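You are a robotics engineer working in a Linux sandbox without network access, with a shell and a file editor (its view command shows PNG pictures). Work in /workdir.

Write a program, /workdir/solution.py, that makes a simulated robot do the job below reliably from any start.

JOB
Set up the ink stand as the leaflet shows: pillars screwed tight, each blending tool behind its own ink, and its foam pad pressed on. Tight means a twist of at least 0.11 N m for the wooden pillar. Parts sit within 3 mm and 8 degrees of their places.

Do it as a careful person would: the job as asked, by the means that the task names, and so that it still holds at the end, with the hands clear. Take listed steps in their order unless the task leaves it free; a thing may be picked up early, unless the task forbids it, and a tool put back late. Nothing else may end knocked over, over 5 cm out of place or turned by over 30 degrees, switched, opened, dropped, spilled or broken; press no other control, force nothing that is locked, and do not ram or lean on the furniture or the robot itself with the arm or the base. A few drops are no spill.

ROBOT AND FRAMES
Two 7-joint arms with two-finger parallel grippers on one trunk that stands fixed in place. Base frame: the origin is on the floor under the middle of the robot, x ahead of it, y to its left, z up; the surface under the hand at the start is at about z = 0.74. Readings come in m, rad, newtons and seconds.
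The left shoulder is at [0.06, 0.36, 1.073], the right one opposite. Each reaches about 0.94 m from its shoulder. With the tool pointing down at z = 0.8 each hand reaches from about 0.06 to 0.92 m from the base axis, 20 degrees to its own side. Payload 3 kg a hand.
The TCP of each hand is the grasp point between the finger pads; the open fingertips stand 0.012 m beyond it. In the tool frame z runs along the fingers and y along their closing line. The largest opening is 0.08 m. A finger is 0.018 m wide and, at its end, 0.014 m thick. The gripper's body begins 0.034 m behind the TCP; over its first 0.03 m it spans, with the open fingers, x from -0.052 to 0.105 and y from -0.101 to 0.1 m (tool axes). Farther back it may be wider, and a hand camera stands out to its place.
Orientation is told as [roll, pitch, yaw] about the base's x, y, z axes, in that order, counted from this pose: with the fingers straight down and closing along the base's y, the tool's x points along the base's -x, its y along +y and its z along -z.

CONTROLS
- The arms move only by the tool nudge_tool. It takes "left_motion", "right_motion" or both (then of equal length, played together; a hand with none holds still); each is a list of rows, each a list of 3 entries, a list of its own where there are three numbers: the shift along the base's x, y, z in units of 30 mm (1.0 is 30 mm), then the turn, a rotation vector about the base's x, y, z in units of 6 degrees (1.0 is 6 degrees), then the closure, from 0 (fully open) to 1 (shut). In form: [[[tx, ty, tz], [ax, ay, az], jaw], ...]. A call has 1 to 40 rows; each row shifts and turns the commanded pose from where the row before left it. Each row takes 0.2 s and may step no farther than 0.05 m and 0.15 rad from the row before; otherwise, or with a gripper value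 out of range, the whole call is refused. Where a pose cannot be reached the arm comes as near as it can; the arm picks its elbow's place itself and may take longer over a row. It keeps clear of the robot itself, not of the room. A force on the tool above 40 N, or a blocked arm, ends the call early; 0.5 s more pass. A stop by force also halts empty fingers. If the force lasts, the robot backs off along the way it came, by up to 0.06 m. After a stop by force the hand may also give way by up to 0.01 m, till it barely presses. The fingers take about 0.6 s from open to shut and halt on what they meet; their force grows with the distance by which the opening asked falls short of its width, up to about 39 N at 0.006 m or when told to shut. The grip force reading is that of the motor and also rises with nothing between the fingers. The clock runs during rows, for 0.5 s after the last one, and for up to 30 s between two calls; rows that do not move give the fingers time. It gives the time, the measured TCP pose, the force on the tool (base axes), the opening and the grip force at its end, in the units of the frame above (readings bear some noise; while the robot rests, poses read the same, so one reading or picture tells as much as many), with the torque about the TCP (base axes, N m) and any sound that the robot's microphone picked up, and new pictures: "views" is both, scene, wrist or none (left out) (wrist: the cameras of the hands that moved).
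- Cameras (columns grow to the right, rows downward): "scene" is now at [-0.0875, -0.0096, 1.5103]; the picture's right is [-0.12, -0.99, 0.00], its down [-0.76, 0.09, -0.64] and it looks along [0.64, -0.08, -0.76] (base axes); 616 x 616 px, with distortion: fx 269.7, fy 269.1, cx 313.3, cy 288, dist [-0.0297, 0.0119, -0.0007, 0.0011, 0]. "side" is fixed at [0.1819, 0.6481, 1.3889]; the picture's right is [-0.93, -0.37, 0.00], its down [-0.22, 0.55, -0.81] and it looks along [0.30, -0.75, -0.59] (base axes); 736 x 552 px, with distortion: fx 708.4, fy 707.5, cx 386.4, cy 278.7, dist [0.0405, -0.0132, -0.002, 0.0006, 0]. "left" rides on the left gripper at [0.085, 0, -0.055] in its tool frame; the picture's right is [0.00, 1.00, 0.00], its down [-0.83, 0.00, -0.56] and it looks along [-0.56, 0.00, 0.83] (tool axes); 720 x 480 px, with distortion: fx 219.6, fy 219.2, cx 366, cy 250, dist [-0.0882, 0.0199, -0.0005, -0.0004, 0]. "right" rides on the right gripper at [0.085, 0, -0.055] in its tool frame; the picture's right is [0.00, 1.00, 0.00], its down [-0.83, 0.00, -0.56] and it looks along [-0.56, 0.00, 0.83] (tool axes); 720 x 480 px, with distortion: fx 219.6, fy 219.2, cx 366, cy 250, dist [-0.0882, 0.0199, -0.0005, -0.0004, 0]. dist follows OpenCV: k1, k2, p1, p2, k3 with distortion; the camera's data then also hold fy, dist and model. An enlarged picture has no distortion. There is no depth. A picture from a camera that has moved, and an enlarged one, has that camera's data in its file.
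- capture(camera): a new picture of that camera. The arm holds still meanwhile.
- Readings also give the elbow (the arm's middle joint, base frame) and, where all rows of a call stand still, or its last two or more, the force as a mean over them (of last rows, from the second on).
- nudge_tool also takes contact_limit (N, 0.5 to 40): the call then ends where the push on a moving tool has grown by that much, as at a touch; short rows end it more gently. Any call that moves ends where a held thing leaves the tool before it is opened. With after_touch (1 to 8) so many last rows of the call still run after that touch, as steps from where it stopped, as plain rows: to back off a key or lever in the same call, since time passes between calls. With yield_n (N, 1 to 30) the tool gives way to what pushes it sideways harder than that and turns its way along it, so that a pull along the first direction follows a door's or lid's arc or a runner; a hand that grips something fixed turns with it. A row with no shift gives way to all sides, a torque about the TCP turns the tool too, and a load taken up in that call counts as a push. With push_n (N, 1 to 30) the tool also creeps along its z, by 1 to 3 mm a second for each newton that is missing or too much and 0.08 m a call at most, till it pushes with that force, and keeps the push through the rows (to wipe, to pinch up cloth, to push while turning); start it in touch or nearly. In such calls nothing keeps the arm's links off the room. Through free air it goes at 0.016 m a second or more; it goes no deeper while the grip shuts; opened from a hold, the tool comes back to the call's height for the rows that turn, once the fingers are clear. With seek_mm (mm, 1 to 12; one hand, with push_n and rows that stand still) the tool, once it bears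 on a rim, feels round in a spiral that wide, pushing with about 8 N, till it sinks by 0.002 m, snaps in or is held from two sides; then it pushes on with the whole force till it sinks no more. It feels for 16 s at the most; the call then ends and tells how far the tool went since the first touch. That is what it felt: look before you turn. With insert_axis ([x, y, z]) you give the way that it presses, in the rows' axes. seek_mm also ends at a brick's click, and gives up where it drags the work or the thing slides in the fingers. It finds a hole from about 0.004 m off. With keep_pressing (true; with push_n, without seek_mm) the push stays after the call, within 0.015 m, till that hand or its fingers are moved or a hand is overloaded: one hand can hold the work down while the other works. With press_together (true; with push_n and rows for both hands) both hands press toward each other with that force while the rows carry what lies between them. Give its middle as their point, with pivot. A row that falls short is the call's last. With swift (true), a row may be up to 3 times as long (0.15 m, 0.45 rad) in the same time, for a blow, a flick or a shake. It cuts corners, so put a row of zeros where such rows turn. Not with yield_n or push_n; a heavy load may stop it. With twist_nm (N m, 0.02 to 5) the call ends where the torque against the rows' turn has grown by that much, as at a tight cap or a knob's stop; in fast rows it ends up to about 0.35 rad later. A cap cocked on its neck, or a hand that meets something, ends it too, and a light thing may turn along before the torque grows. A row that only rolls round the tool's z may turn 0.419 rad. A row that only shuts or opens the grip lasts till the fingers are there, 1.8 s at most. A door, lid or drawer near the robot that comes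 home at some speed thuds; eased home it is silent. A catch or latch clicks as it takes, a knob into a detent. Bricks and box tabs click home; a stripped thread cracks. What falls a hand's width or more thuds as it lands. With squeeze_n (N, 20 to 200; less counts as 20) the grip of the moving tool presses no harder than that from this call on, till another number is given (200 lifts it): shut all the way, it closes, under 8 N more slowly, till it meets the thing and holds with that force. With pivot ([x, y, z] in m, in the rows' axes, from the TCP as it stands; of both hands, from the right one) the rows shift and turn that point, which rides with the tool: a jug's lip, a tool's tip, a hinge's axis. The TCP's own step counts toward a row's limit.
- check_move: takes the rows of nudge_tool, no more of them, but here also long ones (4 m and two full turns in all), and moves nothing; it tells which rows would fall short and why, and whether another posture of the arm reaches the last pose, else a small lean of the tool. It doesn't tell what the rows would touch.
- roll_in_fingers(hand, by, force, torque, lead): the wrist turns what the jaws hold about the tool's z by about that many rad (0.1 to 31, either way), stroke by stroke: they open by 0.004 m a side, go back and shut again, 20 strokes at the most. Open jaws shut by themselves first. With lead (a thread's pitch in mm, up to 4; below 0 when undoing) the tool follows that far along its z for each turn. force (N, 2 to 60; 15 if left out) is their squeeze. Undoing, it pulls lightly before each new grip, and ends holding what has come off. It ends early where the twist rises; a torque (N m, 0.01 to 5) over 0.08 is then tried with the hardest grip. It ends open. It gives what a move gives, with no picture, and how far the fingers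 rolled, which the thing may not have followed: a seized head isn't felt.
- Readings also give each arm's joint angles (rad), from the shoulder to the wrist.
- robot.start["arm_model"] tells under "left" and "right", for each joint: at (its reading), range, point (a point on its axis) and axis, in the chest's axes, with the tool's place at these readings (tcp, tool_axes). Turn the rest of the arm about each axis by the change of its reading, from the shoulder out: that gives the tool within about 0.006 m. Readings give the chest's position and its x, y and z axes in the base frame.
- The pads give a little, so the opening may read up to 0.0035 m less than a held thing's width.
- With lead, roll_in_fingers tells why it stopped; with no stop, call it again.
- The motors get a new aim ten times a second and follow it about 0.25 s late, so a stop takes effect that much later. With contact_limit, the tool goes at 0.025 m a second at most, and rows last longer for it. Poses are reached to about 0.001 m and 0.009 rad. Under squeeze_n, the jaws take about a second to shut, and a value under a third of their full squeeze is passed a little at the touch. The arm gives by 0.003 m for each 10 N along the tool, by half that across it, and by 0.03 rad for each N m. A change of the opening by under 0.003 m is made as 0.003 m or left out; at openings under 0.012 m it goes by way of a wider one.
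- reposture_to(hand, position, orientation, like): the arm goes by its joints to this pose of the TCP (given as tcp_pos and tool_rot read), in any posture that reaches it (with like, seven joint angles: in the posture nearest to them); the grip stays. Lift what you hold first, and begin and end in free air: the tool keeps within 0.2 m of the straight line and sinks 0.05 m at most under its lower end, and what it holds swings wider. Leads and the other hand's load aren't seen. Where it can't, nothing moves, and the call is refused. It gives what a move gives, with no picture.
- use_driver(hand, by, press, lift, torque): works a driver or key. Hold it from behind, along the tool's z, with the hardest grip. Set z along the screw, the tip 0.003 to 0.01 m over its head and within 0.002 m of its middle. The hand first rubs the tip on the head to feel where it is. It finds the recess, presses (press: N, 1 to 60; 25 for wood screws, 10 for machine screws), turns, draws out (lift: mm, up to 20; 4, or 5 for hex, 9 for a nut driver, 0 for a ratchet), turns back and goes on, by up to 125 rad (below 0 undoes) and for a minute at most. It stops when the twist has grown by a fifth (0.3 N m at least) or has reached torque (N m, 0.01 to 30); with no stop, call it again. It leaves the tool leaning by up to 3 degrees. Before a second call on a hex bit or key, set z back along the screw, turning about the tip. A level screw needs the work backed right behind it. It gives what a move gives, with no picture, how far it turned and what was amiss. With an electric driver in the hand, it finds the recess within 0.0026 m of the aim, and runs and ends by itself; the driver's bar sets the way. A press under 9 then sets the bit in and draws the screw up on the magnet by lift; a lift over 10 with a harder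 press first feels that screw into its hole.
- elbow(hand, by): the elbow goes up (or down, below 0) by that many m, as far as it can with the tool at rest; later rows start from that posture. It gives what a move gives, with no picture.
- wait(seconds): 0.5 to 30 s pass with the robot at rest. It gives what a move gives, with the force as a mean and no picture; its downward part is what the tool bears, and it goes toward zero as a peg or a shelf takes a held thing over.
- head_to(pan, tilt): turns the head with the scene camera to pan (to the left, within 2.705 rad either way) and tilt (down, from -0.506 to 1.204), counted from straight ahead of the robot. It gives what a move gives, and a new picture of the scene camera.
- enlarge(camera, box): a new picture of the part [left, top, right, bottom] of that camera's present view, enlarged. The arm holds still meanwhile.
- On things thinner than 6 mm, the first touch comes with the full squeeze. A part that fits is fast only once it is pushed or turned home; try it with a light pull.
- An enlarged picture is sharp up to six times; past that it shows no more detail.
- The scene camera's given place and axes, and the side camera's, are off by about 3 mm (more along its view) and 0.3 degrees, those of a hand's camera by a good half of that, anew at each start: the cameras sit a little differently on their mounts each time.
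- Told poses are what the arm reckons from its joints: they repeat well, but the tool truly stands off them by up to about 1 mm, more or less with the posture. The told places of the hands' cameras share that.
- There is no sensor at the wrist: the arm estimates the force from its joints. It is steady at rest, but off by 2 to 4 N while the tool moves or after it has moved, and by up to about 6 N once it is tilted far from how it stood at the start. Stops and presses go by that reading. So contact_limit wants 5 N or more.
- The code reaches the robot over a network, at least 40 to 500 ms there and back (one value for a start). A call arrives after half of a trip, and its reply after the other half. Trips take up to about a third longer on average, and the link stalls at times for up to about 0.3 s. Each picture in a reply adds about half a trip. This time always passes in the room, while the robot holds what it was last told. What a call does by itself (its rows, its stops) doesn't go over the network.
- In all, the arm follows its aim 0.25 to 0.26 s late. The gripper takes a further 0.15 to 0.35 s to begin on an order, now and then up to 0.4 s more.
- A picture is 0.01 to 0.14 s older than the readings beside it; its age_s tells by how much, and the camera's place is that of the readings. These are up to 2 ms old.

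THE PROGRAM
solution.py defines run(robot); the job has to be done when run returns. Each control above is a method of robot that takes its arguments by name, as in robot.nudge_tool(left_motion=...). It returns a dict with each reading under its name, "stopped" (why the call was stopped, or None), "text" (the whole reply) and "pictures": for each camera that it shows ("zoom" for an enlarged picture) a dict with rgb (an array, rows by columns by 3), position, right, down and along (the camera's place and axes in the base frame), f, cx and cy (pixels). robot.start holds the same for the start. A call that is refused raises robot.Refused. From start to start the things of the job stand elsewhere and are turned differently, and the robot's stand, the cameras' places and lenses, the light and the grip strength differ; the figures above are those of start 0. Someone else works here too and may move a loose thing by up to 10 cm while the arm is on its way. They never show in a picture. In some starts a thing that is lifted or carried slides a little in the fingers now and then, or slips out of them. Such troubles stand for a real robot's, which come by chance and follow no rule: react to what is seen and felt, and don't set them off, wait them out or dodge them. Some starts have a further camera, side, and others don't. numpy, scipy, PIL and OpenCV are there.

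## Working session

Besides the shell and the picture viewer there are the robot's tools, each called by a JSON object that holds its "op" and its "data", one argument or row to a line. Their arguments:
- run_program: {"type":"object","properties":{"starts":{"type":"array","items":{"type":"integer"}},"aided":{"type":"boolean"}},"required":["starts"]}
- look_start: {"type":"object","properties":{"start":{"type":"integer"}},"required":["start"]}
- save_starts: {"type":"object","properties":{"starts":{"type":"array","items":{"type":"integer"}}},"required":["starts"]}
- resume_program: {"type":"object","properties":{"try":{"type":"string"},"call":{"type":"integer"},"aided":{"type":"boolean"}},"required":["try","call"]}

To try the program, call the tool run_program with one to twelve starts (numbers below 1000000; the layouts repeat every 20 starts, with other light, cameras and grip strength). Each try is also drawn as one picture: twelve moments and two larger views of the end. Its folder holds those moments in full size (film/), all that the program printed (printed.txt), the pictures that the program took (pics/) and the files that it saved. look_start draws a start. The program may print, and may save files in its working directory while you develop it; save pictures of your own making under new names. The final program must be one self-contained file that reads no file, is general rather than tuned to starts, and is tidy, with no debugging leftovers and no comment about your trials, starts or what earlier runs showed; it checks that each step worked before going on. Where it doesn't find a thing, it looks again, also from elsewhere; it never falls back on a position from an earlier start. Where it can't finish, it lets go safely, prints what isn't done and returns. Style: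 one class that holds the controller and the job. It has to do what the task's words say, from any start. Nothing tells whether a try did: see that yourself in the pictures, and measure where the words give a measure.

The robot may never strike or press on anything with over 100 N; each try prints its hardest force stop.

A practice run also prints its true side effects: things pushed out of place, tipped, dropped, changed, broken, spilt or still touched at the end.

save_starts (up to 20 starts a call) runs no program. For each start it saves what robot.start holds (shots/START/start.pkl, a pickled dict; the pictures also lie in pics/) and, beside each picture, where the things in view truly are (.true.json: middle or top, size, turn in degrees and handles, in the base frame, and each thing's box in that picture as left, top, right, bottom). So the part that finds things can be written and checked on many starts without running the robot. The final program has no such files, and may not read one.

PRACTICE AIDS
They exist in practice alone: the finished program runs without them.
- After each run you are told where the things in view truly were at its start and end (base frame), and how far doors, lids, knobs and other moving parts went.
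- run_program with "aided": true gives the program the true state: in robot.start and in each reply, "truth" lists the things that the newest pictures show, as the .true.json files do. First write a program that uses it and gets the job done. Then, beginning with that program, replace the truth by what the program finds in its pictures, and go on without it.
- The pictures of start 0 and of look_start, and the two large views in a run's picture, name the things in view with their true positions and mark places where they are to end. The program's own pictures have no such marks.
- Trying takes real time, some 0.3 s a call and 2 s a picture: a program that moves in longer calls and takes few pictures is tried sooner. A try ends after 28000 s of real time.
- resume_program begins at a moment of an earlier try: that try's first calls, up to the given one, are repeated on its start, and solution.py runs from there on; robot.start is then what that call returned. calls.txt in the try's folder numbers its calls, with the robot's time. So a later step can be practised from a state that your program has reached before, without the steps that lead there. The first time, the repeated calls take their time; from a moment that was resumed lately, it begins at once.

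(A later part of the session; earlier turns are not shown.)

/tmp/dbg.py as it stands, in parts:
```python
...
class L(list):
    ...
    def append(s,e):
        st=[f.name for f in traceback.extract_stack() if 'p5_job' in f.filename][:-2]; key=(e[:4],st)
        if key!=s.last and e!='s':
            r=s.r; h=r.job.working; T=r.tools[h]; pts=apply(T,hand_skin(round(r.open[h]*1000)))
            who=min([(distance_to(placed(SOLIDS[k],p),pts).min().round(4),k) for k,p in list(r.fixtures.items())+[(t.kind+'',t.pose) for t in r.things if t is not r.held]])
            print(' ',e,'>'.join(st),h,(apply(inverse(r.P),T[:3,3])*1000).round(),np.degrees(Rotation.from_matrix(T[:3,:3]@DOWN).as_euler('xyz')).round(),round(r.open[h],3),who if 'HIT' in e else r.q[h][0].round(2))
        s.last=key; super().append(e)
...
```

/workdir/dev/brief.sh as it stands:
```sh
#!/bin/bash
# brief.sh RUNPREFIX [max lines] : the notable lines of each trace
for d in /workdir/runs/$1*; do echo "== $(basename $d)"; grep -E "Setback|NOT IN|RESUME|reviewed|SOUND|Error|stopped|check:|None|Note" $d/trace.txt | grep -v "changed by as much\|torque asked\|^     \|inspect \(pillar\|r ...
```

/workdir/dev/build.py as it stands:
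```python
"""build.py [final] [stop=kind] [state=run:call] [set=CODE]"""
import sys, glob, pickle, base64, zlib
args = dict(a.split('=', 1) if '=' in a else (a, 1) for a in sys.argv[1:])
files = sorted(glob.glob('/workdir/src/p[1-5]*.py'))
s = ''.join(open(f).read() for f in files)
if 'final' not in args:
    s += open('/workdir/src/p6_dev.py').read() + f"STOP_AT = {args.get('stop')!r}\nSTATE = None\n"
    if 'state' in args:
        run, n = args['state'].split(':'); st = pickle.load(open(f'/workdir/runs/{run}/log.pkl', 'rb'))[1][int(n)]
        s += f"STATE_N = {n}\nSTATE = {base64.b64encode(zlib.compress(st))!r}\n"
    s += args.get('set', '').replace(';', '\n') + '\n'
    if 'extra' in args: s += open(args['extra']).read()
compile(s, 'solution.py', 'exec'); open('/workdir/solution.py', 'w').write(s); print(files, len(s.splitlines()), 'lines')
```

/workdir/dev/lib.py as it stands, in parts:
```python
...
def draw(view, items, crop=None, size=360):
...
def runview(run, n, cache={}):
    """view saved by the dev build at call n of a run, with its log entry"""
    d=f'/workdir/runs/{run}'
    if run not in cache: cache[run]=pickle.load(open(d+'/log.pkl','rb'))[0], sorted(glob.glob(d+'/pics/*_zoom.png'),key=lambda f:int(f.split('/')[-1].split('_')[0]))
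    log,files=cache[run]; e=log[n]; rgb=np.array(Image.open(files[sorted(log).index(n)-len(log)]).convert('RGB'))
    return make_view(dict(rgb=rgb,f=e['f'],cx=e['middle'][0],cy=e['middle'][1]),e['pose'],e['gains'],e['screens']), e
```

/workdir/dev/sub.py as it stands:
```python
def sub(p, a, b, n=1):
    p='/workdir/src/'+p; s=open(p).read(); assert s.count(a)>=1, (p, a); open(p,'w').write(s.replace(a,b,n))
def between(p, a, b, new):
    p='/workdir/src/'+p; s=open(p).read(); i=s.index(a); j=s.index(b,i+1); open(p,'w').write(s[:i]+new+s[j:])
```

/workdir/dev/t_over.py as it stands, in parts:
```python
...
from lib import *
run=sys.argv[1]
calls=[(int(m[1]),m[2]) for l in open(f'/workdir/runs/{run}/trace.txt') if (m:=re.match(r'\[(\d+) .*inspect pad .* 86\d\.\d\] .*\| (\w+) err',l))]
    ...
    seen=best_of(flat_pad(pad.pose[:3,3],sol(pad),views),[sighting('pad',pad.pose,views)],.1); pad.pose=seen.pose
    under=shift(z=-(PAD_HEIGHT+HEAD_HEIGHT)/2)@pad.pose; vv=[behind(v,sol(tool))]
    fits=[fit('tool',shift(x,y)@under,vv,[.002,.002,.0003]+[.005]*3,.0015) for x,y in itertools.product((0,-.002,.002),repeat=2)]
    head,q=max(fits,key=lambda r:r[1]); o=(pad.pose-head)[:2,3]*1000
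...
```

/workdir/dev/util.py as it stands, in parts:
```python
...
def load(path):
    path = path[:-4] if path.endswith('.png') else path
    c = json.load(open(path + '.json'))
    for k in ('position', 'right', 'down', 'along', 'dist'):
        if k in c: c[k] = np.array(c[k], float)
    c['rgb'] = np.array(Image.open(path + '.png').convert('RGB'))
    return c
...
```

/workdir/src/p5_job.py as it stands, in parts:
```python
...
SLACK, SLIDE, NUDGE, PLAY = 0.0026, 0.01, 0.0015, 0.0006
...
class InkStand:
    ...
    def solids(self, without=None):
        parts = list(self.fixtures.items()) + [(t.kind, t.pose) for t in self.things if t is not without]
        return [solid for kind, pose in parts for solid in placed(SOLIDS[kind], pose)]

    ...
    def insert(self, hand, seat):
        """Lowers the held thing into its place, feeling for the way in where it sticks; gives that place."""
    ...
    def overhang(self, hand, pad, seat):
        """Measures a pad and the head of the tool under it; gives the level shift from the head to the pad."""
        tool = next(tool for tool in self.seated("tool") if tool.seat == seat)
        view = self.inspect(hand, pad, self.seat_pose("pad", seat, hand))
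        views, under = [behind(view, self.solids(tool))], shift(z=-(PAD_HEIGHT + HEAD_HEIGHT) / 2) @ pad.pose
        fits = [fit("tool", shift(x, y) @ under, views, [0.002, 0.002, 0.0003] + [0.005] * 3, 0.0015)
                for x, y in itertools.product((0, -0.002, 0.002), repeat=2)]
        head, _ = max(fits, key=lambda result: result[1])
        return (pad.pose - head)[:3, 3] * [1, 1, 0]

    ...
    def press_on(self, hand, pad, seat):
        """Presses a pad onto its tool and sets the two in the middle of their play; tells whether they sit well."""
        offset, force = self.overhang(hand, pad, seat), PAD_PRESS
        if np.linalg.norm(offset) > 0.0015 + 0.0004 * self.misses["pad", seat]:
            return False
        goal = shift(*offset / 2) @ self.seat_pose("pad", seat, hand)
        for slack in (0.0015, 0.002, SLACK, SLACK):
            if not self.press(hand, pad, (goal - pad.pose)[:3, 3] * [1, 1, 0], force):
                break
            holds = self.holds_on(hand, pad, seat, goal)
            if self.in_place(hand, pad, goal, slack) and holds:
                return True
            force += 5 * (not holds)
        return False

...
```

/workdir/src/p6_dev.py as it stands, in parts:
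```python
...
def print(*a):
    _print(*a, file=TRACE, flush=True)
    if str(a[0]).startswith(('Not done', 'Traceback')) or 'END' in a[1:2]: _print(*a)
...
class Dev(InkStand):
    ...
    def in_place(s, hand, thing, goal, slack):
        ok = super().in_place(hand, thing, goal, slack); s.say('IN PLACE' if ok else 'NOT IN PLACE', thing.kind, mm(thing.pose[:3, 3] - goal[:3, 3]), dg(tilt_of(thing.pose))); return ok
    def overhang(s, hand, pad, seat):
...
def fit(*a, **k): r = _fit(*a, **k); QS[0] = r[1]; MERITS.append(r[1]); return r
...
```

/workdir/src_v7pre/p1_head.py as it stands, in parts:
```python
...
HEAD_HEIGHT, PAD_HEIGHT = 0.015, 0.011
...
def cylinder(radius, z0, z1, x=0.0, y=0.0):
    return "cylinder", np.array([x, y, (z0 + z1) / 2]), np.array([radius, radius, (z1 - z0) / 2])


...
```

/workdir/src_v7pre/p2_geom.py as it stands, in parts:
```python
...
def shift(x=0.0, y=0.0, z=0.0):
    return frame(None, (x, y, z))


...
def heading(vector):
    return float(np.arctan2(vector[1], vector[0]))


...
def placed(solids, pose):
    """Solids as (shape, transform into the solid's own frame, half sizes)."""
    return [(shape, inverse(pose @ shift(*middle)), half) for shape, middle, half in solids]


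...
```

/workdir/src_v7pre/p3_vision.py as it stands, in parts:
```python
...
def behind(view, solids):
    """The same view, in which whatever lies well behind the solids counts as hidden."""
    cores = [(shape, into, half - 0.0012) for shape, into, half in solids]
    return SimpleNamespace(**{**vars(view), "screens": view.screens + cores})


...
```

```bash
cd /workdir && python - <<'EOF'
s=open('dev/t_over.py').read()
s=s.replace("vv=[behind(v,sol(tool))]","vv=[behind(v,sol(tool)+placed([cylinder(0.0185,-0.007,0.005)],pad.pose))]")
s=s.replace("itertools.product((0,-.002,.002),repeat=2)]","GUESS]").replace("run=sys.argv[1]","run=sys.argv[1]; GUESS=[(0,0),(.002,0),(-.002,0),(0,.002),(0,-.002)]")
open('dev/t_over.py','w').write(s)
EOF
for p in "053_start52 052_start65" "052_start74 052_start75"; do for r in $p; do OMP_NUM_THREADS=1 timeout 270 python dev/t_over.py $r > /tmp/o_$r.txt 2>&1 & done; wait; done; for r in 053_start52 052_start65 052_start74 052_start75; do grep -v '^$' /tmp/o_$r.txt | head -5 | sed -E 's/\[[0-9]+ /[/g' | cut -c1-330; echo; done
```

```text
yellow: [z50 q0.47 -0.3,-0.3|0,0] [z11 q0.66 -0.2,-0.3|0,0] [z10 q0.64 1.6,-0.0|1,0] [z10 q0.66 -0.4,-0.1|-1,0] [z50 q0.49 -0.4,-0.1|-1,0] [z11 q0.66 -0.4,-0.0|0,0] [z10 q0.66 -0.4,-0.0|-1,0] [z10 q0.66 -0.4,0.0|0,0] [z50 q0.49 -0.4,-0.1|0,0] 
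red: [z50 q0.49 -0.1,-0.3|0,0] [z11 q0.64 -0.1,-0.2|0,0] [z11 q0.66 1.9,-0.2|2,0] [z11 q0.66 -0.9,-0.2|-1,0] [z51 q0.51 -0.9,-0.3|-1,0] [z10 q0.66 -0.8,-0.3|-1,-1] [z10 q0.65 -0.9,-0.3|-1,-1] [z10 q0.66 -0.9,-0.2|-1,-1] [z51 q0.51 -0.9,-0.3|-1,-1] 
brown: [z51 q0.47 -0.5,0.4|-1,1] [z11 q0.64 -0.4,0.5|-1,1] [z11 q0.63 -0.4,0.4|0,1] [z10 q0.64 -0.4,0.5|-1,1] [z50 q0.47 -0.4,0.4|-1,1] [z10 q0.63 -0.4,0.4|-1,0] [z10 q0.64 -0.4,0.5|0,0] [z11 q0.64 -0.4,0.5|-1,0] [z50 q0.47 -0.4,0.5|-1,0] 
blue: [z51 q0.40 -0.3,1.5|0,2] [z11 q0.37 -0.2,1.4|0,2] [z11 q0.36 -0.2,1.4|0,1] [z11 q0.39 -0.3,1.4|0,1] [z51 q0.42 -0.3,1.5|0,1] [z11 q0.34 -0.3,1.2|0,2] [z10 q0.34 -0.3,1.5|0,2] [z10 q0.35 -0.2,1.2|-1,2] [z51 q0.44 -0.3,1.4|-1,2] 

green: [z53 q0.45 0.3,1.4|0,1] [z52 q0.47 0.2,1.4|1,1] [z10 q0.62 0.5,1.4|0,1] [z49 q0.42 0.5,1.4|1,1] 
blue: [z50 q0.40 0.1,1.8|0,2] [z45 q0.45 0.1,1.7|0,2] [z50 q0.51 -0.8,-0.1|-1,0] [z53 q0.52 -0.7,-0.2|-1,0] [z8 q0.66 -0.7,-0.0|-1,0] [z49 q0.52 -0.7,-0.1|-1,0] 
brown: [z53 q0.47 0.3,0.6|1,1] [z52 q0.50 0.3,0.7|0,1] [z9 q0.64 0.4,0.7|0,1] [z49 q0.47 0.4,0.6|0,0] 
red: [z49 q0.44 1.1,1.2|1,1] [z44 q0.42 1.1,1.3|1,1] [z50 q0.45 1.0,1.1|1,1] [z53 q0.44 1.0,1.0|1,1] [z10 q0.38 1.0,0.9|1,1] [z49 q0.45 0.9,1.1|1,1] 
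yellow: [z49 q0.47 0.1,1.0|0,1] [z52 q0.47 0.0,1.0|0,1] [z8 q0.34 0.1,1.0|0,1] [z49 q0.44 0.1,1.0|0,1] 

green: [z50 q0.50 -0.2,0.1|0,0] [z54 q0.47 -0.1,0.1|0,0] [z8 q0.64 -0.0,0.2|0,0] [z48 q0.49 -0.0,0.1|0,0] 
blue: [z48 q0.54 -0.3,-0.5|-1,-1] [z53 q0.49 -0.2,-0.5|0,0] [z8 q0.66 -0.3,-0.4|-1,-1] [z49 q0.54 -0.3,-0.5|0,-1] 
brown: [z49 q0.47 -0.6,0.3|-1,0] [z54 q0.45 -0.7,0.3|0,1] [z8 q0.66 -0.5,0.4|-1,0] [z48 q0.47 -0.5,0.4|-1,0] 
red: [z50 q0.44 -0.0,0.8|0,1] [z54 q0.44 -0.1,0.8|0,1] [z7 q0.34 0.0,0.7|0,1] [z48 q0.47 -0.0,0.8|0,1] 
yellow: [z48 q0.49 -0.6,-0.5|0,0] [z52 q0.52 -0.6,-0.5|0,-1] [z8 q0.40 -0.6,-0.6|-1,0] [z47 q0.54 -0.6,-0.5|0,-1] 

green: [z49 q0.47 0.2,0.6|0,0] [z54 q0.47 0.2,0.6|0,0] [z8 q0.64 0.3,0.7|0,0] [z49 q0.47 0.3,0.6|0,0] 
blue: [z49 q0.52 -0.3,0.8|0,1] [z53 q0.52 -0.2,0.7|0,1] [z8 q0.36 -0.2,0.6|0,1] [z48 q0.43 -0.2,0.8|0,1] 
brown: [z50 q0.47 -0.2,0.2|0,0] [z54 q0.47 -0.2,0.2|0,1] [z9 q0.63 -0.0,0.3|0,1] [z48 q0.49 -0.0,0.2|0,0] 
red: [z49 q0.62 1.2,1.0|2,1] [z43 q0.62 1.2,1.0|2,1] [z49 q0.62 1.3,0.9|2,1] [z53 q0.62 1.4,0.9|2,1] [z9 q0.69 1.6,0.8|1,1] [z48 q0.54 1.5,0.9|2,1] [z52 q0.57 1.5,0.9|2,1] [z9 q0.70 1.5,0.7|1,1] [z49 q0.57 1.5,0.9|2,1] [z51 q0.59 1.5,0.9|1,1] [z8 q0.69 1.5,0.7|2,1] [z48 q0.57 1.6,0.8|2,1] 
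yellow: [z50 q0.32 -0.7,-0.1|-1,0] [z52 q0.52 -0.6,-0.1|-1,0] [z9 q0.67 -0.9,-0.3|-1,0] [z48 q0.50 -0.9,-0.2|-1,0] 
```

```bash
cd /workdir && cat > /tmp/e3.py <<'EOF'
from sub import *
f='p5_job.py'
sub(f,'''        views, under = [behind(view, self.solids(tool))], shift(z=-(PAD_HEIGHT + HEAD_HEIGHT) / 2) @ pad.pose
        fits = [fit("tool", shift(x, y) @ under, views, [0.002, 0.002, 0.0003] + [0.005] * 3, 0.0015)
                for x, y in itertools.product((0, -0.002, 0.002), repeat=2)]
''','''        view = behind(view, self.solids(tool) + placed([cylinder(0.0185, -0.007, 0.005)], pad.pose))
        under = shift(z=-(PAD_HEIGHT + HEAD_HEIGHT) / 2) @ pad.pose
        fits = [fit("tool", shift(x, y) @ under, [view], [0.002, 0.002, 0.0003] + [0.005] * 3, 0.0015)
                for x, y in ((0, 0), (0.002, 0), (-0.002, 0), (0, 0.002), (0, -0.002))]
''')
sub(f,'> 0.0015 + 0.0004 * self.misses["pad", seat]:','> 0.002 + 0.0003 * self.misses["pad", seat]:')
sub(f,'for slack in (0.0015, 0.002, SLACK, SLACK):','for slack in (0.0012, 0.0016, 0.002, SLACK):')
EOF
PYTHONPATH=dev python /tmp/e3.py && python dev/build.py && rm -rf src_v7pre && cp -r src src_v7
```

```text
['/workdir/src/p1_head.py', '/workdir/src/p2_geom.py', '/workdir/src/p3_vision.py', '/workdir/src/p4_find.py', '/workdir/src/p4b_hand.py', '/workdir/src/p5_job.py'] 1920 lines
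```

{"op": "run_program", "data": {
  "starts": [65,79,52,55],
  "aided": true
}}

```text
start 65: the program ran to its end; ended at 1219 s after 641 calls; force stops 0; side effects: none; picture: runs/054_start65/film.png
truly, at the start (base frame, m): five hole rail middle [0.705, -0.08, 0.764], turned -90.0 degrees; brown ink cube middle [0.56, -0.423, 0.76], turned -173.0 degrees; brown blending tool middle [0.64, 0.175, 0.793], turned -90.0 degrees; brown foam pad middle [0.555, 0.19, 0.755], turned -90.0 degrees; blue ink cube middle [0.638, -0.459, 0.757], turned 52.0 degrees; blue blending tool middle [0.7, 0.15, 0.793], turned -90.0 degrees; blue foam pad middle [0.485, 0.22, 0.755], turned -90.0 degrees; green ink cube middle [0.477, -0.189, 0.76], turned -15.0 degrees; green blending tool middle [0.7, 0.2, 0.793], turned -90.0 degrees; green foam pad middle [0.539, 0.247, 0.755], turned -76.0 degrees; red ink cube middle [0.66, -0.356, 0.76], turned 117.0 degrees; red blending tool middle [0.64, 0.225, 0.793], turned -90.0 degrees; red foam pad middle [0.485, 0.16, 0.755], turned -90.0 degrees; yellow ink cube middle [0.491, -0.441, 0.76], turned -71.0 degrees; yellow blending tool middle [0.7, 0.25, 0.793], turned -90.0 degrees; yellow foam pad middle [0.555, 0.13, 0.755], turned -90.0 degrees
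truly, at the end (base frame, m): five hole rail middle [0.605, -0.08, 0.838], turned -90.0 degrees; brown ink cube middle [0.543, 0.008, 0.771], turned 180.0 degrees; brown blending tool middle [0.605, 0.009, 0.824], turned -90.0 degrees; brown foam pad middle [0.605, 0.008, 0.863], turned -135.0 degrees; blue ink cube middle [0.543, -0.036, 0.771], turned 0.0 degrees; blue blending tool middle [0.604, -0.036, 0.824], turned -90.0 degrees; blue foam pad middle [0.605, -0.037, 0.863], turned -90.0 degrees; green ink cube middle [0.543, -0.08, 0.771], turned 0.0 degrees; green blending tool middle [0.605, -0.081, 0.824], turned -90.0 degrees; green foam pad middle [0.606, -0.081, 0.863], turned -72.0 degrees; red ink cube middle [0.543, -0.124, 0.771], turned 90.0 degrees; red blending tool middle [0.606, -0.124, 0.824], turned -90.0 degrees; red foam pad middle [0.606, -0.124, 0.863], turned -90.0 degrees; yellow ink cube middle [0.543, -0.168, 0.771], turned -180.0 degrees; yellow blending tool middle [0.605, -0.168, 0.824], turned -91.0 degrees; yellow foam pad middle [0.605, -0.168, 0.863], turned -135.0 degrees
[640 1219s cpu100] END []
[641 1219s cpu100] END true errors {'rail': [0.4], 'cube': [0.0, 0.0, 0.0, 0.0, 0.0], 'tool': [1.0, 1.0, 1.0, 1.0, 0.1], 'pad': [0.1, 1.0, 1.4, 1.0, 0.1]}

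start 79: the program ran to its end; ended at 1426 s after 706 calls; force stops 0; side effects: none; picture: runs/054_start79/film.png
truly, at the start (base frame, m): five hole rail middle [0.555, -0.03, 0.764], turned -90.0 degrees; brown ink cube middle [0.469, -0.41, 0.756], turned 90.0 degrees; brown blending tool middle [0.49, 0.225, 0.793], turned -90.0 degrees; brown foam pad middle [0.417, 0.258, 0.755], turned 44.0 degrees; blue ink cube middle [0.305, -0.408, 0.758], turned 144.0 degrees; blue blending tool middle [0.55, 0.2, 0.793], turned -90.0 degrees; blue foam pad middle [0.335, 0.27, 0.755], turned -90.0 degrees; green ink cube middle [0.446, -0.337, 0.76], turned 88.0 degrees; green blending tool middle [0.55, 0.25, 0.793], turned -90.0 degrees; green foam pad middle [0.419, 0.318, 0.755], turned 83.0 degrees; red ink cube middle [0.318, -0.169, 0.76], turned 58.0 degrees; red blending tool middle [0.49, 0.275, 0.793], turned -90.0 degrees; red foam pad middle [0.335, 0.21, 0.755], turned -90.0 degrees; yellow ink cube middle [0.469, -0.282, 0.76], turned -98.0 degrees; yellow blending tool middle [0.55, 0.3, 0.793], turned -90.0 degrees; yellow foam pad middle [0.415, 0.17, 0.755], turned 26.0 degrees
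truly, at the end (base frame, m): five hole rail middle [0.455, -0.031, 0.838], turned -90.0 degrees; brown ink cube middle [0.394, 0.058, 0.771], turned -180.0 degrees; brown blending tool middle [0.454, 0.058, 0.824], turned -90.0 degrees; brown foam pad middle [0.454, 0.058, 0.863], turned -2.0 degrees; blue ink cube middle [0.392, 0.013, 0.771], turned 0.0 degrees; blue blending tool middle [0.456, 0.014, 0.824], turned -90.0 degrees; blue foam pad middle [0.455, 0.014, 0.863], turned -75.0 degrees; green ink cube middle [0.394, -0.031, 0.771], turned 0.0 degrees; green blending tool middle [0.455, -0.03, 0.824], turned -90.0 degrees; green foam pad middle [0.454, -0.03, 0.863], turned 54.0 degrees; red ink cube middle [0.393, -0.074, 0.771], turned 89.0 degrees; red blending tool middle [0.455, -0.075, 0.824], turned -89.0 degrees; red foam pad middle [0.455, -0.075, 0.863], turned -90.0 degrees; yellow ink cube middle [0.394, -0.118, 0.771], turned -90.0 degrees; yellow blending tool middle [0.455, -0.118, 0.824], turned -90.0 degrees; yellow foam pad middle [0.455, -0.117, 0.863], turned 0.0 degrees
[705 1425s cpu107] END []
[706 1425s cpu107] END true errors {'rail': [1.1], 'cube': [1.0, 1.4, 1.4, 0.0, 1.0], 'tool': [1.0, 1.0, 0.1, 1.0, 0.1], 'pad': [1.0, 0.1, 1.0, 1.0, 1.0]}

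start 52: the program ran to its end; ended at 1285 s after 712 calls; force stops 0; side effects: none; picture: runs/054_start52/film.png
truly, at the start (base frame, m): five hole rail middle [0.655, -0.08, 0.764], turned -90.0 degrees; brown ink cube middle [0.399, -0.116, 0.76], turned 155.0 degrees; brown blending tool middle [0.59, 0.175, 0.793], turned -90.0 degrees; brown foam pad middle [0.492, 0.188, 0.755], turned -15.0 degrees; blue ink cube middle [0.632, -0.335, 0.76], turned 137.0 degrees; blue blending tool middle [0.65, 0.15, 0.793], turned -90.0 degrees; blue foam pad middle [0.435, 0.22, 0.755], turned -90.0 degrees; green ink cube middle [0.713, -0.325, 0.755], turned 72.0 degrees; green blending tool middle [0.65, 0.2, 0.793], turned -90.0 degrees; green foam pad middle [0.505, 0.25, 0.755], turned -90.0 degrees; red ink cube middle [0.548, -0.392, 0.76], turned 75.0 degrees; red blending tool middle [0.59, 0.225, 0.793], turned -90.0 degrees; red foam pad middle [0.435, 0.16, 0.755], turned -90.0 degrees; yellow ink cube middle [0.386, -0.306, 0.756], turned 0.0 degrees; yellow blending tool middle [0.65, 0.25, 0.793], turned -90.0 degrees; yellow foam pad middle [0.505, 0.13, 0.755], turned -90.0 degrees
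truly, at the end (base frame, m): five hole rail middle [0.555, -0.081, 0.838], turned -90.0 degrees; brown ink cube middle [0.493, 0.008, 0.771], turned 0.0 degrees; brown blending tool middle [0.555, 0.006, 0.824], turned -90.0 degrees; brown foam pad middle [0.554, 0.007, 0.863], turned -45.0 degrees; blue ink cube middle [0.494, -0.036, 0.771], turned 90.0 degrees; blue blending tool middle [0.555, -0.037, 0.824], turned -90.0 degrees; blue foam pad middle [0.555, -0.035, 0.863], turned -90.0 degrees; green ink cube middle [0.494, -0.08, 0.771], turned 90.0 degrees; green blending tool middle [0.554, -0.081, 0.824], turned -91.0 degrees; green foam pad middle [0.554, -0.08, 0.863], turned -112.0 degrees; red ink cube middle [0.493, -0.124, 0.771], turned 0.0 degrees; red blending tool middle [0.555, -0.125, 0.824], turned -90.0 degrees; red foam pad middle [0.555, -0.124, 0.863], turned -90.0 degrees; yellow ink cube middle [0.494, -0.169, 0.771], turned -179.0 degrees; yellow blending tool middle [0.555, -0.169, 0.824], turned -90.0 degrees; yellow foam pad middle [0.554, -0.168, 0.863], turned -135.0 degrees
[711 1285s cpu94] END []
[712 1285s cpu94] END true errors {'rail': [1.1], 'cube': [0.0, 1.0, 1.0, 0.0, 1.4], 'tool': [2.0, 1.0, 1.4, 1.0, 1.0], 'pad': [1.4, 1.0, 1.0, 0.1, 1.0]}

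start 55: the program ran to its end; ended at 1130 s after 662 calls; force stops 0; side effects: none; picture: runs/054_start55/film.png
truly, at the start (base frame, m): five hole rail middle [0.555, 0.02, 0.764], turned -90.0 degrees; brown ink cube middle [0.462, -0.348, 0.76], turned 34.0 degrees; brown blending tool middle [0.49, 0.275, 0.793], turned -90.0 degrees; brown foam pad middle [0.405, 0.29, 0.755], turned -90.0 degrees; blue ink cube middle [0.3, -0.328, 0.76], turned -169.0 degrees; blue blending tool middle [0.55, 0.25, 0.793], turned -90.0 degrees; blue foam pad middle [0.344, 0.313, 0.755], turned -9.0 degrees; green ink cube middle [0.498, -0.182, 0.76], turned -22.0 degrees; green blending tool middle [0.55, 0.3, 0.793], turned -90.0 degrees; green foam pad middle [0.405, 0.35, 0.755], turned -90.0 degrees; red ink cube middle [0.315, -0.102, 0.76], turned -131.0 degrees; red blending tool middle [0.49, 0.325, 0.793], turned -90.0 degrees; red foam pad middle [0.335, 0.26, 0.755], turned -90.0 degrees; yellow ink cube middle [0.41, -0.33, 0.76], turned 94.0 degrees; yellow blending tool middle [0.55, 0.35, 0.793], turned -90.0 degrees; yellow foam pad middle [0.424, 0.211, 0.755], turned 127.0 degrees
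truly, at the end (base frame, m): five hole rail middle [0.455, 0.02, 0.838], turned -90.0 degrees; brown ink cube middle [0.394, 0.108, 0.771], turned -90.0 degrees; brown blending tool middle [0.454, 0.108, 0.824], turned -88.0 degrees; brown foam pad middle [0.455, 0.107, 0.863], turned -144.0 degrees; blue ink cube middle [0.394, 0.064, 0.771], turned -90.0 degrees; blue blending tool middle [0.456, 0.065, 0.824], turned -90.0 degrees; blue foam pad middle [0.456, 0.064, 0.863], turned 20.0 degrees; green ink cube middle [0.394, 0.02, 0.771], turned -90.0 degrees; green blending tool middle [0.455, 0.02, 0.824], turned -90.0 degrees; green foam pad middle [0.456, 0.02, 0.863], turned -110.0 degrees; red ink cube middle [0.393, -0.024, 0.771], turned -92.0 degrees; red blending tool middle [0.455, -0.024, 0.824], turned -90.0 degrees; red foam pad middle [0.456, -0.025, 0.863], turned -90.0 degrees; yellow ink cube middle [0.394, -0.068, 0.771], turned -90.0 degrees; yellow blending tool middle [0.456, -0.068, 0.824], turned -90.0 degrees; yellow foam pad middle [0.456, -0.069, 0.863], turned 126.0 degrees
[661 1130s cpu82] END []
[662 1130s cpu82] END true errors {'rail': [0.4], 'cube': [1.0, 1.0, 1.0, 0.0, 1.0], 'tool': [1.0, 1.4, 0.1, 0.1, 1.0], 'pad': [1.0, 1.0, 1.0, 1.4, 1.4]}
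```

```bash
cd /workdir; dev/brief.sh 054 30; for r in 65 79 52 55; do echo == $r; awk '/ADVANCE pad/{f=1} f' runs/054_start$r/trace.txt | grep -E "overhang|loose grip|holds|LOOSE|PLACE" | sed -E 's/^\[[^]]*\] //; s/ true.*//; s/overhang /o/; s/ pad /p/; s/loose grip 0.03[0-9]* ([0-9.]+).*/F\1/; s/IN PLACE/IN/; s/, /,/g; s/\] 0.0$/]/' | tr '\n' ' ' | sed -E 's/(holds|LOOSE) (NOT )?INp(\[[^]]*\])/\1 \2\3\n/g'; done
```

```text
== 054_start52
  [114] nudge_tool stopped: stopped in row 2 (right hand): it sank and bears again, or is held from two sides [0.5561, 0.0482, 0.8297] [0.682, 0.611, 
Setback: the cube is not where it was
[706 1274s] reviewed [(0.94, 0.7), (0.91, 1.0), (0.94, 0.9), (0.88, 0.8), (0.94, 0.8), (0.96, 0.9), (0.96, 0.6), (0.95, 0.6), (0.94, 0.7), (0.95, 0.6)
== 054_start55
[413 813s] Note DRAG left pad [32.6, 85.3, 95.2] 0.0 by [-2.6, 2.7, -0.0]
[438 844s] NOT IN PLACE pad [1.2, -2.6, 0.3] 0.0
[656 1121s] reviewed [(0.93, 0.9), (0.87, 0.8), (0.94, 0.6), (0.93, 1.0), (0.93, 0.9), (0.95, 1.0), (0.95, 1.4), (0.95, 0.6), (0.94, 1.6), (0.94, 0.8)
== 054_start65
Setback: the cube is not where it was
[635 1209s] reviewed [(0.95, 0.8), (0.91, 0.6), (0.94, 0.5), (0.95, 0.8), (0.96, 0.8), (0.98, 0.8), (0.98, 0.4), (0.97, 0.3), (0.97, 0.7), (0.97, 0.7)
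== 054_start79
  [102] nudge_tool stopped: stopped in row 2 (right hand): it sank and bears again, or is held from two sides [0.455, 0.0989, 0.829] [0.848, 0.527, 0.
  [152] nudge_tool stopped: stopped in row 2 (right hand): it sank and bears again, or is held from two sides [0.4552, -0.1581, 0.8292] [0.346, 0.199,
Setback: something is in the way of the fingers at the pad
[702 1418s] reviewed [(0.88, 2.6), (0.87, 2.5), (0.86, 1.4), (0.85, 3.4), (0.8, 3.1), (0.9, 2.6), (0.9, 2.6), (0.87, 2.7), (0.92, 2.3), (0.94, 2.5)]
== 65
INp[1.0,-0.8,0.5] o[0.6,-0.4]p[1.2,-1.0] o[0.7,-0.3]p[1.0,-0.7] F0.3 o[0.8,-0.3]p[-0.5,-0.4] F0.1 o[0.8,-0.3]p[0.3,-0.5] holds [0.1,-0.7,0.5]
 INp[0.2,-0.7,0.0] o[0.5,-0.3]p[-0.3,-1.2] o[0.5,-0.3]p[-0.1,-1.0] F0.1 o[0.5,-0.2]p[1.0,-0.7] F0.2 o[0.5,-0.2]p[-0.4,-0.5] holds [-0.8,-0.6,0.0]
 INp[0.1,0.6,0.2] o[0.1,0.9]p[-0.2,1.1] o[0.1,0.6]p[0.4,0.7] F0.0 o[0.1,0.6]p[-1.0,0.8] F0.0 o[0.1,0.8]p[0.6,0.6] holds [0.4,-0.1,0.2]
 INp[-0.3,-0.0,0.3] o[0.3,-0.1]p[-0.4,-0.2] o[0.4,-0.1]p[0.1,1.1] F0.0 o[0.4,-0.0]p[1.3,0.9] F0.1 o[0.3,-0.1]p[0.3,1.0] holds [0.1,0.8,0.4]
 INp[-0.1,0.3,0.2] o[-0.1,0.5]p[-0.3,-0.2] o[-0.1,0.5]p[-0.4,0.1] F0.3 o[-0.1,0.4]p[0.6,0.2] F0.1 o[-0.1,0.4]p[0.4,-0.0] holds [0.7,-0.2,0.2]
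 == 79
INp[-0.8,0.2,0.5] o[-0.7,0.3]p[-1.0,0.1] o[-0.5,0.1]p[-0.3,-0.1] F0.5 o[-0.5,0.2]p[-1.9,-0.1] F0.1 o[-0.5,0.1]p[-0.0,0.1] holds [0.4,0.0,0.6]
 INp[-0.1,-0.2,0.8] o[0.1,-0.2]p[-0.3,-1.2] o[-0.0,-0.3]p[-0.2,-1.2] F0.1 o[-0.0,-0.4]p[0.8,-1.1] F0.1 o[-0.1,-0.4]p[-0.5,-1.1] holds [-0.7,-0.4,0.8]
 INp[0.3,0.5,0.5] o[0.3,0.5]p[0.1,0.8] o[0.6,0.6]p[0.2,0.5] F0.1 o[0.5,0.6]p[1.9,0.4] F0.1 o[0.5,0.6]p[-0.0,0.5] holds [-0.1,-0.2,0.6]
 INp[0.3,-0.0,0.1] o[0.3,-0.0]p[0.6,-1.4] o[0.4,-0.1]p[-0.1,-0.6] F0.0 o[0.4,-0.1]p[1.9,-0.9] F0.0 o[0.4,-0.2]p[0.4,-0.9] holds [0.3,-0.8,0.2]
 INp[0.2,0.4,0.7] o[-0.0,0.8]p[-0.2,-0.2] o[-0.1,0.4]p[0.2,-0.3] F0.3 o[-0.1,0.6]p[-1.1,-0.3] F0.1 o[-0.1,0.6]p[-0.2,-0.1] holds [-0.1,-0.1,0.6]
 == 52
INp[-0.6,1.1,0.2] o[-0.8,1.2]p[-0.0,-0.4] o[-0.6,1.2]p[-0.2,-0.2] F0.6 o[-0.7,1.2]p[-1.1,-0.1] F0.0 o[-0.6,1.2]p[-0.4,-0.5] holds [-0.0,-1.0,0.3]
 INp[-0.5,1.0,0.2] o[-0.2,1.3]p[-0.4,0.5] o[-0.1,1.3]p[-0.3,0.9] F0.0 o[-0.1,1.3]p[1.2,0.7] F0.1 o[-0.1,1.3]p[-0.3,0.7] holds [-0.4,-0.4,0.3]
 INp[0.3,0.5,-0.1] o[0.5,0.4]p[0.9,-0.8] o[0.4,0.3]p[1.2,-0.1] F0.1 o[0.5,0.1]p[-0.1,-0.6] F0.1 o[0.5,0.3]p[0.8,-0.8] holds [0.5,-0.9,-0.0]
 INp[-0.1,0.8,0.0] o[-0.5,0.7]p[-0.1,-0.2] o[-0.4,0.6]p[0.4,-0.3] F0.1 o[-0.4,0.6]p[-0.4,-0.4] F0.2 o[-0.4,0.7]p[0.1,-0.1] holds [-0.0,-0.8,0.0]
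 INp[0.5,0.6,-0.0] o[0.8,1.3]p[1.4,-0.7] o[0.8,1.0]p[0.8,0.4] F0.4 o[0.8,1.2]p[-0.0,0.8] F0.0 o[0.8,1.3]p[0.8,0.6] holds [0.5,-0.4,0.0]
 == 55
INp[1.5,-1.2,0.2] o[0.0,0.0]p[2.6,-2.7] o[1.3,-1.8]p[1.1,-0.8] F0.4 o[1.3,-1.7]p[1.3,-2.0] F0.0 o[1.3,-1.7]p[1.2,-2.1] holds NOT [1.2,-2.6,0.3]
 o[1.3,-1.8]p[0.6,-0.8] F0.2 o[1.3,-1.7]p[0.6,-0.7] F0.1 o[1.3,-1.9]p[0.6,-0.8] holds [0.8,-1.2,0.3]
 INp[0.8,-0.6,-0.2] o[0.0,0.0]p[1.4,-1.0] o[0.7,-1.6]p[0.8,-0.7] F1.0 o[0.8,-1.6]p[-0.0,-1.0] F0.0 o[0.7,-1.5]p[0.1,-0.7] holds [0.5,-1.1,-0.1]
 INp[-0.1,-0.6,-0.4] o[-0.0,-0.7]p[0.0,-0.9] o[0.0,0.1]p[0.4,0.2] F0.1 o[0.0,-0.4]p[-1.6,-0.0] F0.0 o[-0.0,-0.3]p[0.3,0.3] holds [0.6,0.3,-0.4]
 INp[0.1,-0.1,-1.3] o[0.0,0.0]p[-0.7,-0.9] o[-0.3,-1.0]p[-0.2,-1.1] F0.1 o[-0.3,-1.0]p[0.7,-1.4] F0.0 o[-0.3,-1.0]p[-0.0,-1.1] holds [0.2,-0.2,-1.3]
 INp[0.3,-0.2,-0.6] o[0.1,-0.5]p[0.5,0.1] o[0.1,-0.2]p[-0.5,-0.6] F0.0 o[0.1,-0.3]p[0.9,-0.4] F0.1 o[0.1,-0.2]p[-0.1,-0.5] holds [0.0,-0.6,-0.6]
 
```

```bash
cd /workdir && grep -n -B14 -A24 "something is in the way" runs/054_start79/trace.txt | sed 's/ cpu[0-9]*//' | cut -c1-210; grep "cal \|survey" runs/054_start79/trace.txt | cut -c1-200; python - <<'EOF'
import pickle,numpy as np
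for r in (79,52,65):
    log,_=pickle.load(open(f'runs/054_start{r}/log.pkl','rb')); last=None
    for k in sorted(log):
        p=log[k]['fixtures'].get('plate')
        if p is not None:
            s=(p[:3,3]*1000).round(1).tolist()
            if s!=last: print(r,k,s)
            last=s
EOF
```

```text
218-[498 1084s] overhang [-0.0, -0.4] pad [0.8, -1.1] true [0.0, 0.0]
219-[502 1090s] settled 4 [-0.1, 0.4, 0.3, -2.3, -3.5, -5.7]
220-[503 1091s] loose grip 0.0309 0.1 [453.9, -29.1, 872.4] rpy [-0.2, 0.1, 89.7]
221-[505 1093s] inspect pad 0.91 128 [454.0, -30.5, 863.0] tilt 0.0 yaw 0.0 | green err [0.0, -0.5, -0.0] t0
222-[505 1093s] overhang [-0.1, -0.4] pad [-0.5, -1.1] true [-1.0, 0.0]
223-[506 1096s] holds
224-[507 1096s] inspect pad 0.95 127 [453.8, -29.9, 863.0] tilt 0.0 yaw 0.0 | green err [-0.2, 0.1, 0.0] t0
225-[507 1096s] IN PLACE pad [-0.7, -0.4, 0.8] 0.0
226-[507 1096s] ADVANCE pad
227-[507 1096s] plan pad 3 right cost 3.5 final True open 0.042 pick [334.6, 209.8, 764.3] rpy [0.0, 0.0, 90.0] place [454.6, -73.4, 872.4] rpy [-0.0, -0.0, 90.0]
228-[511 1105s] inspect pad 0.94 0 [334.0, 210.4, 755.2] tilt 0.0 yaw 0.0 | red err [-1.0, 0.4, 0.2] t0
229-[511 1105s] plan pad 3 right cost 3.5 final True open 0.042 pick [334.0, 210.4, 764.3] rpy [0.0, 0.0, 90.0] place [454.6, -73.4, 872.4] rpy [-0.0, -0.0, 90.0]
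230-  [513] nudge_tool stopped: stopped in row 3 (right hand): the force on the tool changed by as much as was asked
231-  [514] nudge_tool stopped: stopped in row 2 (right hand): the force on the tool changed by as much as was asked
232:Setback: something is in the way of the fingers at the pad
233-[544 1154s] survey [95.0, 278.5, 44.0]
234-     pad 0.93 23 [376.2, 221.5, 754.6] tilt 0.6 yaw -0.0 | brown err [-0.8, -0.5, -0.4] t0
235-     pad 0.91 -1 [333.9, 209.8, 754.6] tilt 0.8 yaw 0.0 | red err [-1.1, -0.2, -0.4] t0
236-     pad 0.89 47 [415.1, 170.0, 755.4] tilt 1.2 yaw 0.0 | yellow err [0.1, -0.0, 0.4] t0
237-[544 1154s] ADVANCE pad
238-[544 1154s] plan pad 0 left cost 3.4 final True open 0.042 pick [376.2, 221.5, 764.3] rpy [0.0, 0.0, 0.0] place [454.4, 58.6, 872.5] rpy [0.0, -0.0, -45.0]
239-[548 1168s] inspect pad 0.95 25 [377.1, 222.4, 755.3] tilt 0.0 yaw 0.0 | brown err [0.1, 0.4, 0.3] t0
240-[548 1168s] plan pad 0 left cost 3.3 final True open 0.042 pick [377.1, 222.4, 764.3] rpy [0.0, 0.0, 0.0] place [454.4, 58.6, 872.5] rpy [0.0, -0.0, -45.0]
241-[557 1185s] held pad [0.74 0.77] open 0.0198 change [0.1, 0.1, -0.5] [-0.0, -0.2, -0.1] | brown err [0.1, 0.3, 0.4] t0
242-[557 1185s] seat shift [-0.2, 0.3, 0.0, -0.0, -0.0, 0.0] q 0.97
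243-[562 1192s] settled 4 [-0.4, -0.2, -0.0, 2.6, 0.1, -0.1]
244-[562 1192s] release at [454.2, 58.4, 863.9] tilt 0.1 yaw -45.0 [0.4, -0.2, 1.2] [0.654, 0.195, 0.0, 2.405, -0.009, 0.553, -0.124]
245-[565 1195s] inspect pad 0.96 22 [454.9, 59.1, 863.2] tilt 0.0 yaw 0.0 | brown err [-0.1, 0.1, 0.2] t0
246-[565 1195s] IN PLACE pad [0.3, 0.5, 0.5] 0.0
247-[566 1195s] inspect pad 0.97 23 [455.0, 59.1, 863.2] tilt 0.0 yaw 0.0 | brown err [-0.0, 0.1, 0.2] t0
248-[566 1195s] overhang [0.3, 0.5] pad [0.1, 0.8] true [1.0, 1.0]
249-  [570] pushed [0.4552, 0.059, 0.8803] [0.1, 0.4, 11.4] [-0.66, 1.23, 10.84]
250-  [571] pushed [0.4551, 0.0587, 0.8804] [1.1, 1.1, 5.1] [0.87, 1.29, 6.63]
251-[578 1217s] inspect pad 0.91 27 [455.0, 58.8, 863.2] tilt 0.0 yaw 0.0 | brown err [0.0, 0.8, 0.2] t0
252-[578 1217s] overhang [0.6, 0.6] pad [0.2, 0.5] true [1.0, 0.0]
253-[584 1226s] settled 6 [-0.5, 0.2, -0.1, 2.5, -5.2, -4.8]
254-[585 1227s] loose grip 0.0307 0.1 [456.5, 58.7, 872.6] rpy [0.3, 0.1, -90.1]
255-[587 1229s] inspect pad 0.91 23 [456.7, 58.7, 863.3] tilt 0.0 yaw 0.0 | brown err [0.7, 0.7, 0.3] t0
256-[587 1229s] overhang [0.5, 0.6] pad [1.9, 0.4] true [0.0, 0.0]
[33 44s cpu4] cal right [424.6, -29.4, 767.3] tilt 0.0 yaw 0.1 [1.7, 0.5, -1.7, -1.9, 1.9, 2.2]
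[66 90s cpu5] cal left [425.1, -29.8, 767.8] tilt 0.0 yaw 0.2 [1.8, -0.8, 0.3, 1.5, -3.1, -1.5]
[78 107s cpu43] survey [95.6, 278.6, 44.0]
[544 1154s cpu89] survey [95.0, 278.5, 44.0]
79 21 [421.0, -27.5, 775.5]
79 37 [424.6, -29.4, 767.3]
79 70 [425.1, -29.8, 767.8]
52 17 [523.5, -77.3, 772.7]
52 33 [525.2, -79.7, 767.7]
52 66 [524.9, -79.8, 768.2]
65 17 [568.1, -73.4, 769.4]
65 33 [575.0, -79.6, 767.6]
65 66 [574.7, -79.7, 767.2]
```

```bash
cd /workdir && grep -E "overhang \[0.0, 0.0\]" runs/054_start55/trace.txt | cut -c1-100; cat > /tmp/v2.py <<'EOF'
import sys,re; sys.path.insert(0,'/workdir/dev')
from lib import *
ims=[]; run='054_start55'
ks=[int(l[1:].split()[0]) for l in open(f'/workdir/runs/{run}/trace.txt') if 'overhang [0.0, 0.0]' in l]
for k in ks:
    v,e=runview(run,k); ims.append(cv2.resize(draw(v,[]),(420,330))); print(k,e['camera'],e['tool'][:3,3],np.degrees(heading(e['tool'][:3,0])),e['pose'][:3,3],v.image.shape)
Image.fromarray(np.hstack(ims)).save('/tmp/m.png')
EOF
OMP_NUM_THREADS=1 timeout 200 python /tmp/v2.py
```

```text
[413 813s cpu58] overhang [0.0, 0.0] pad [2.6, -2.7] true [1.0, -1.0]
[477 893s cpu64] overhang [0.0, 0.0] pad [1.4, -1.0] true [0.0, 0.0]
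[576 1020s cpu74] overhang [0.0, 0.0] pad [-0.7, -0.9] true [0.0, -1.0]
413 left [0.4553 0.1066 0.9111] 135.82495399541352 [0.3952 0.1648 0.962 ] (482, 720, 3)
477 left [0.4558 0.0195 0.912 ] 135.08010886174347 [0.397  0.0781 0.9639] (482, 720, 3)
576 right [ 0.4552 -0.0682  0.9131] -104.88523305834909 [ 0.4321 -0.1494  0.9736] (482, 720, 3)
```

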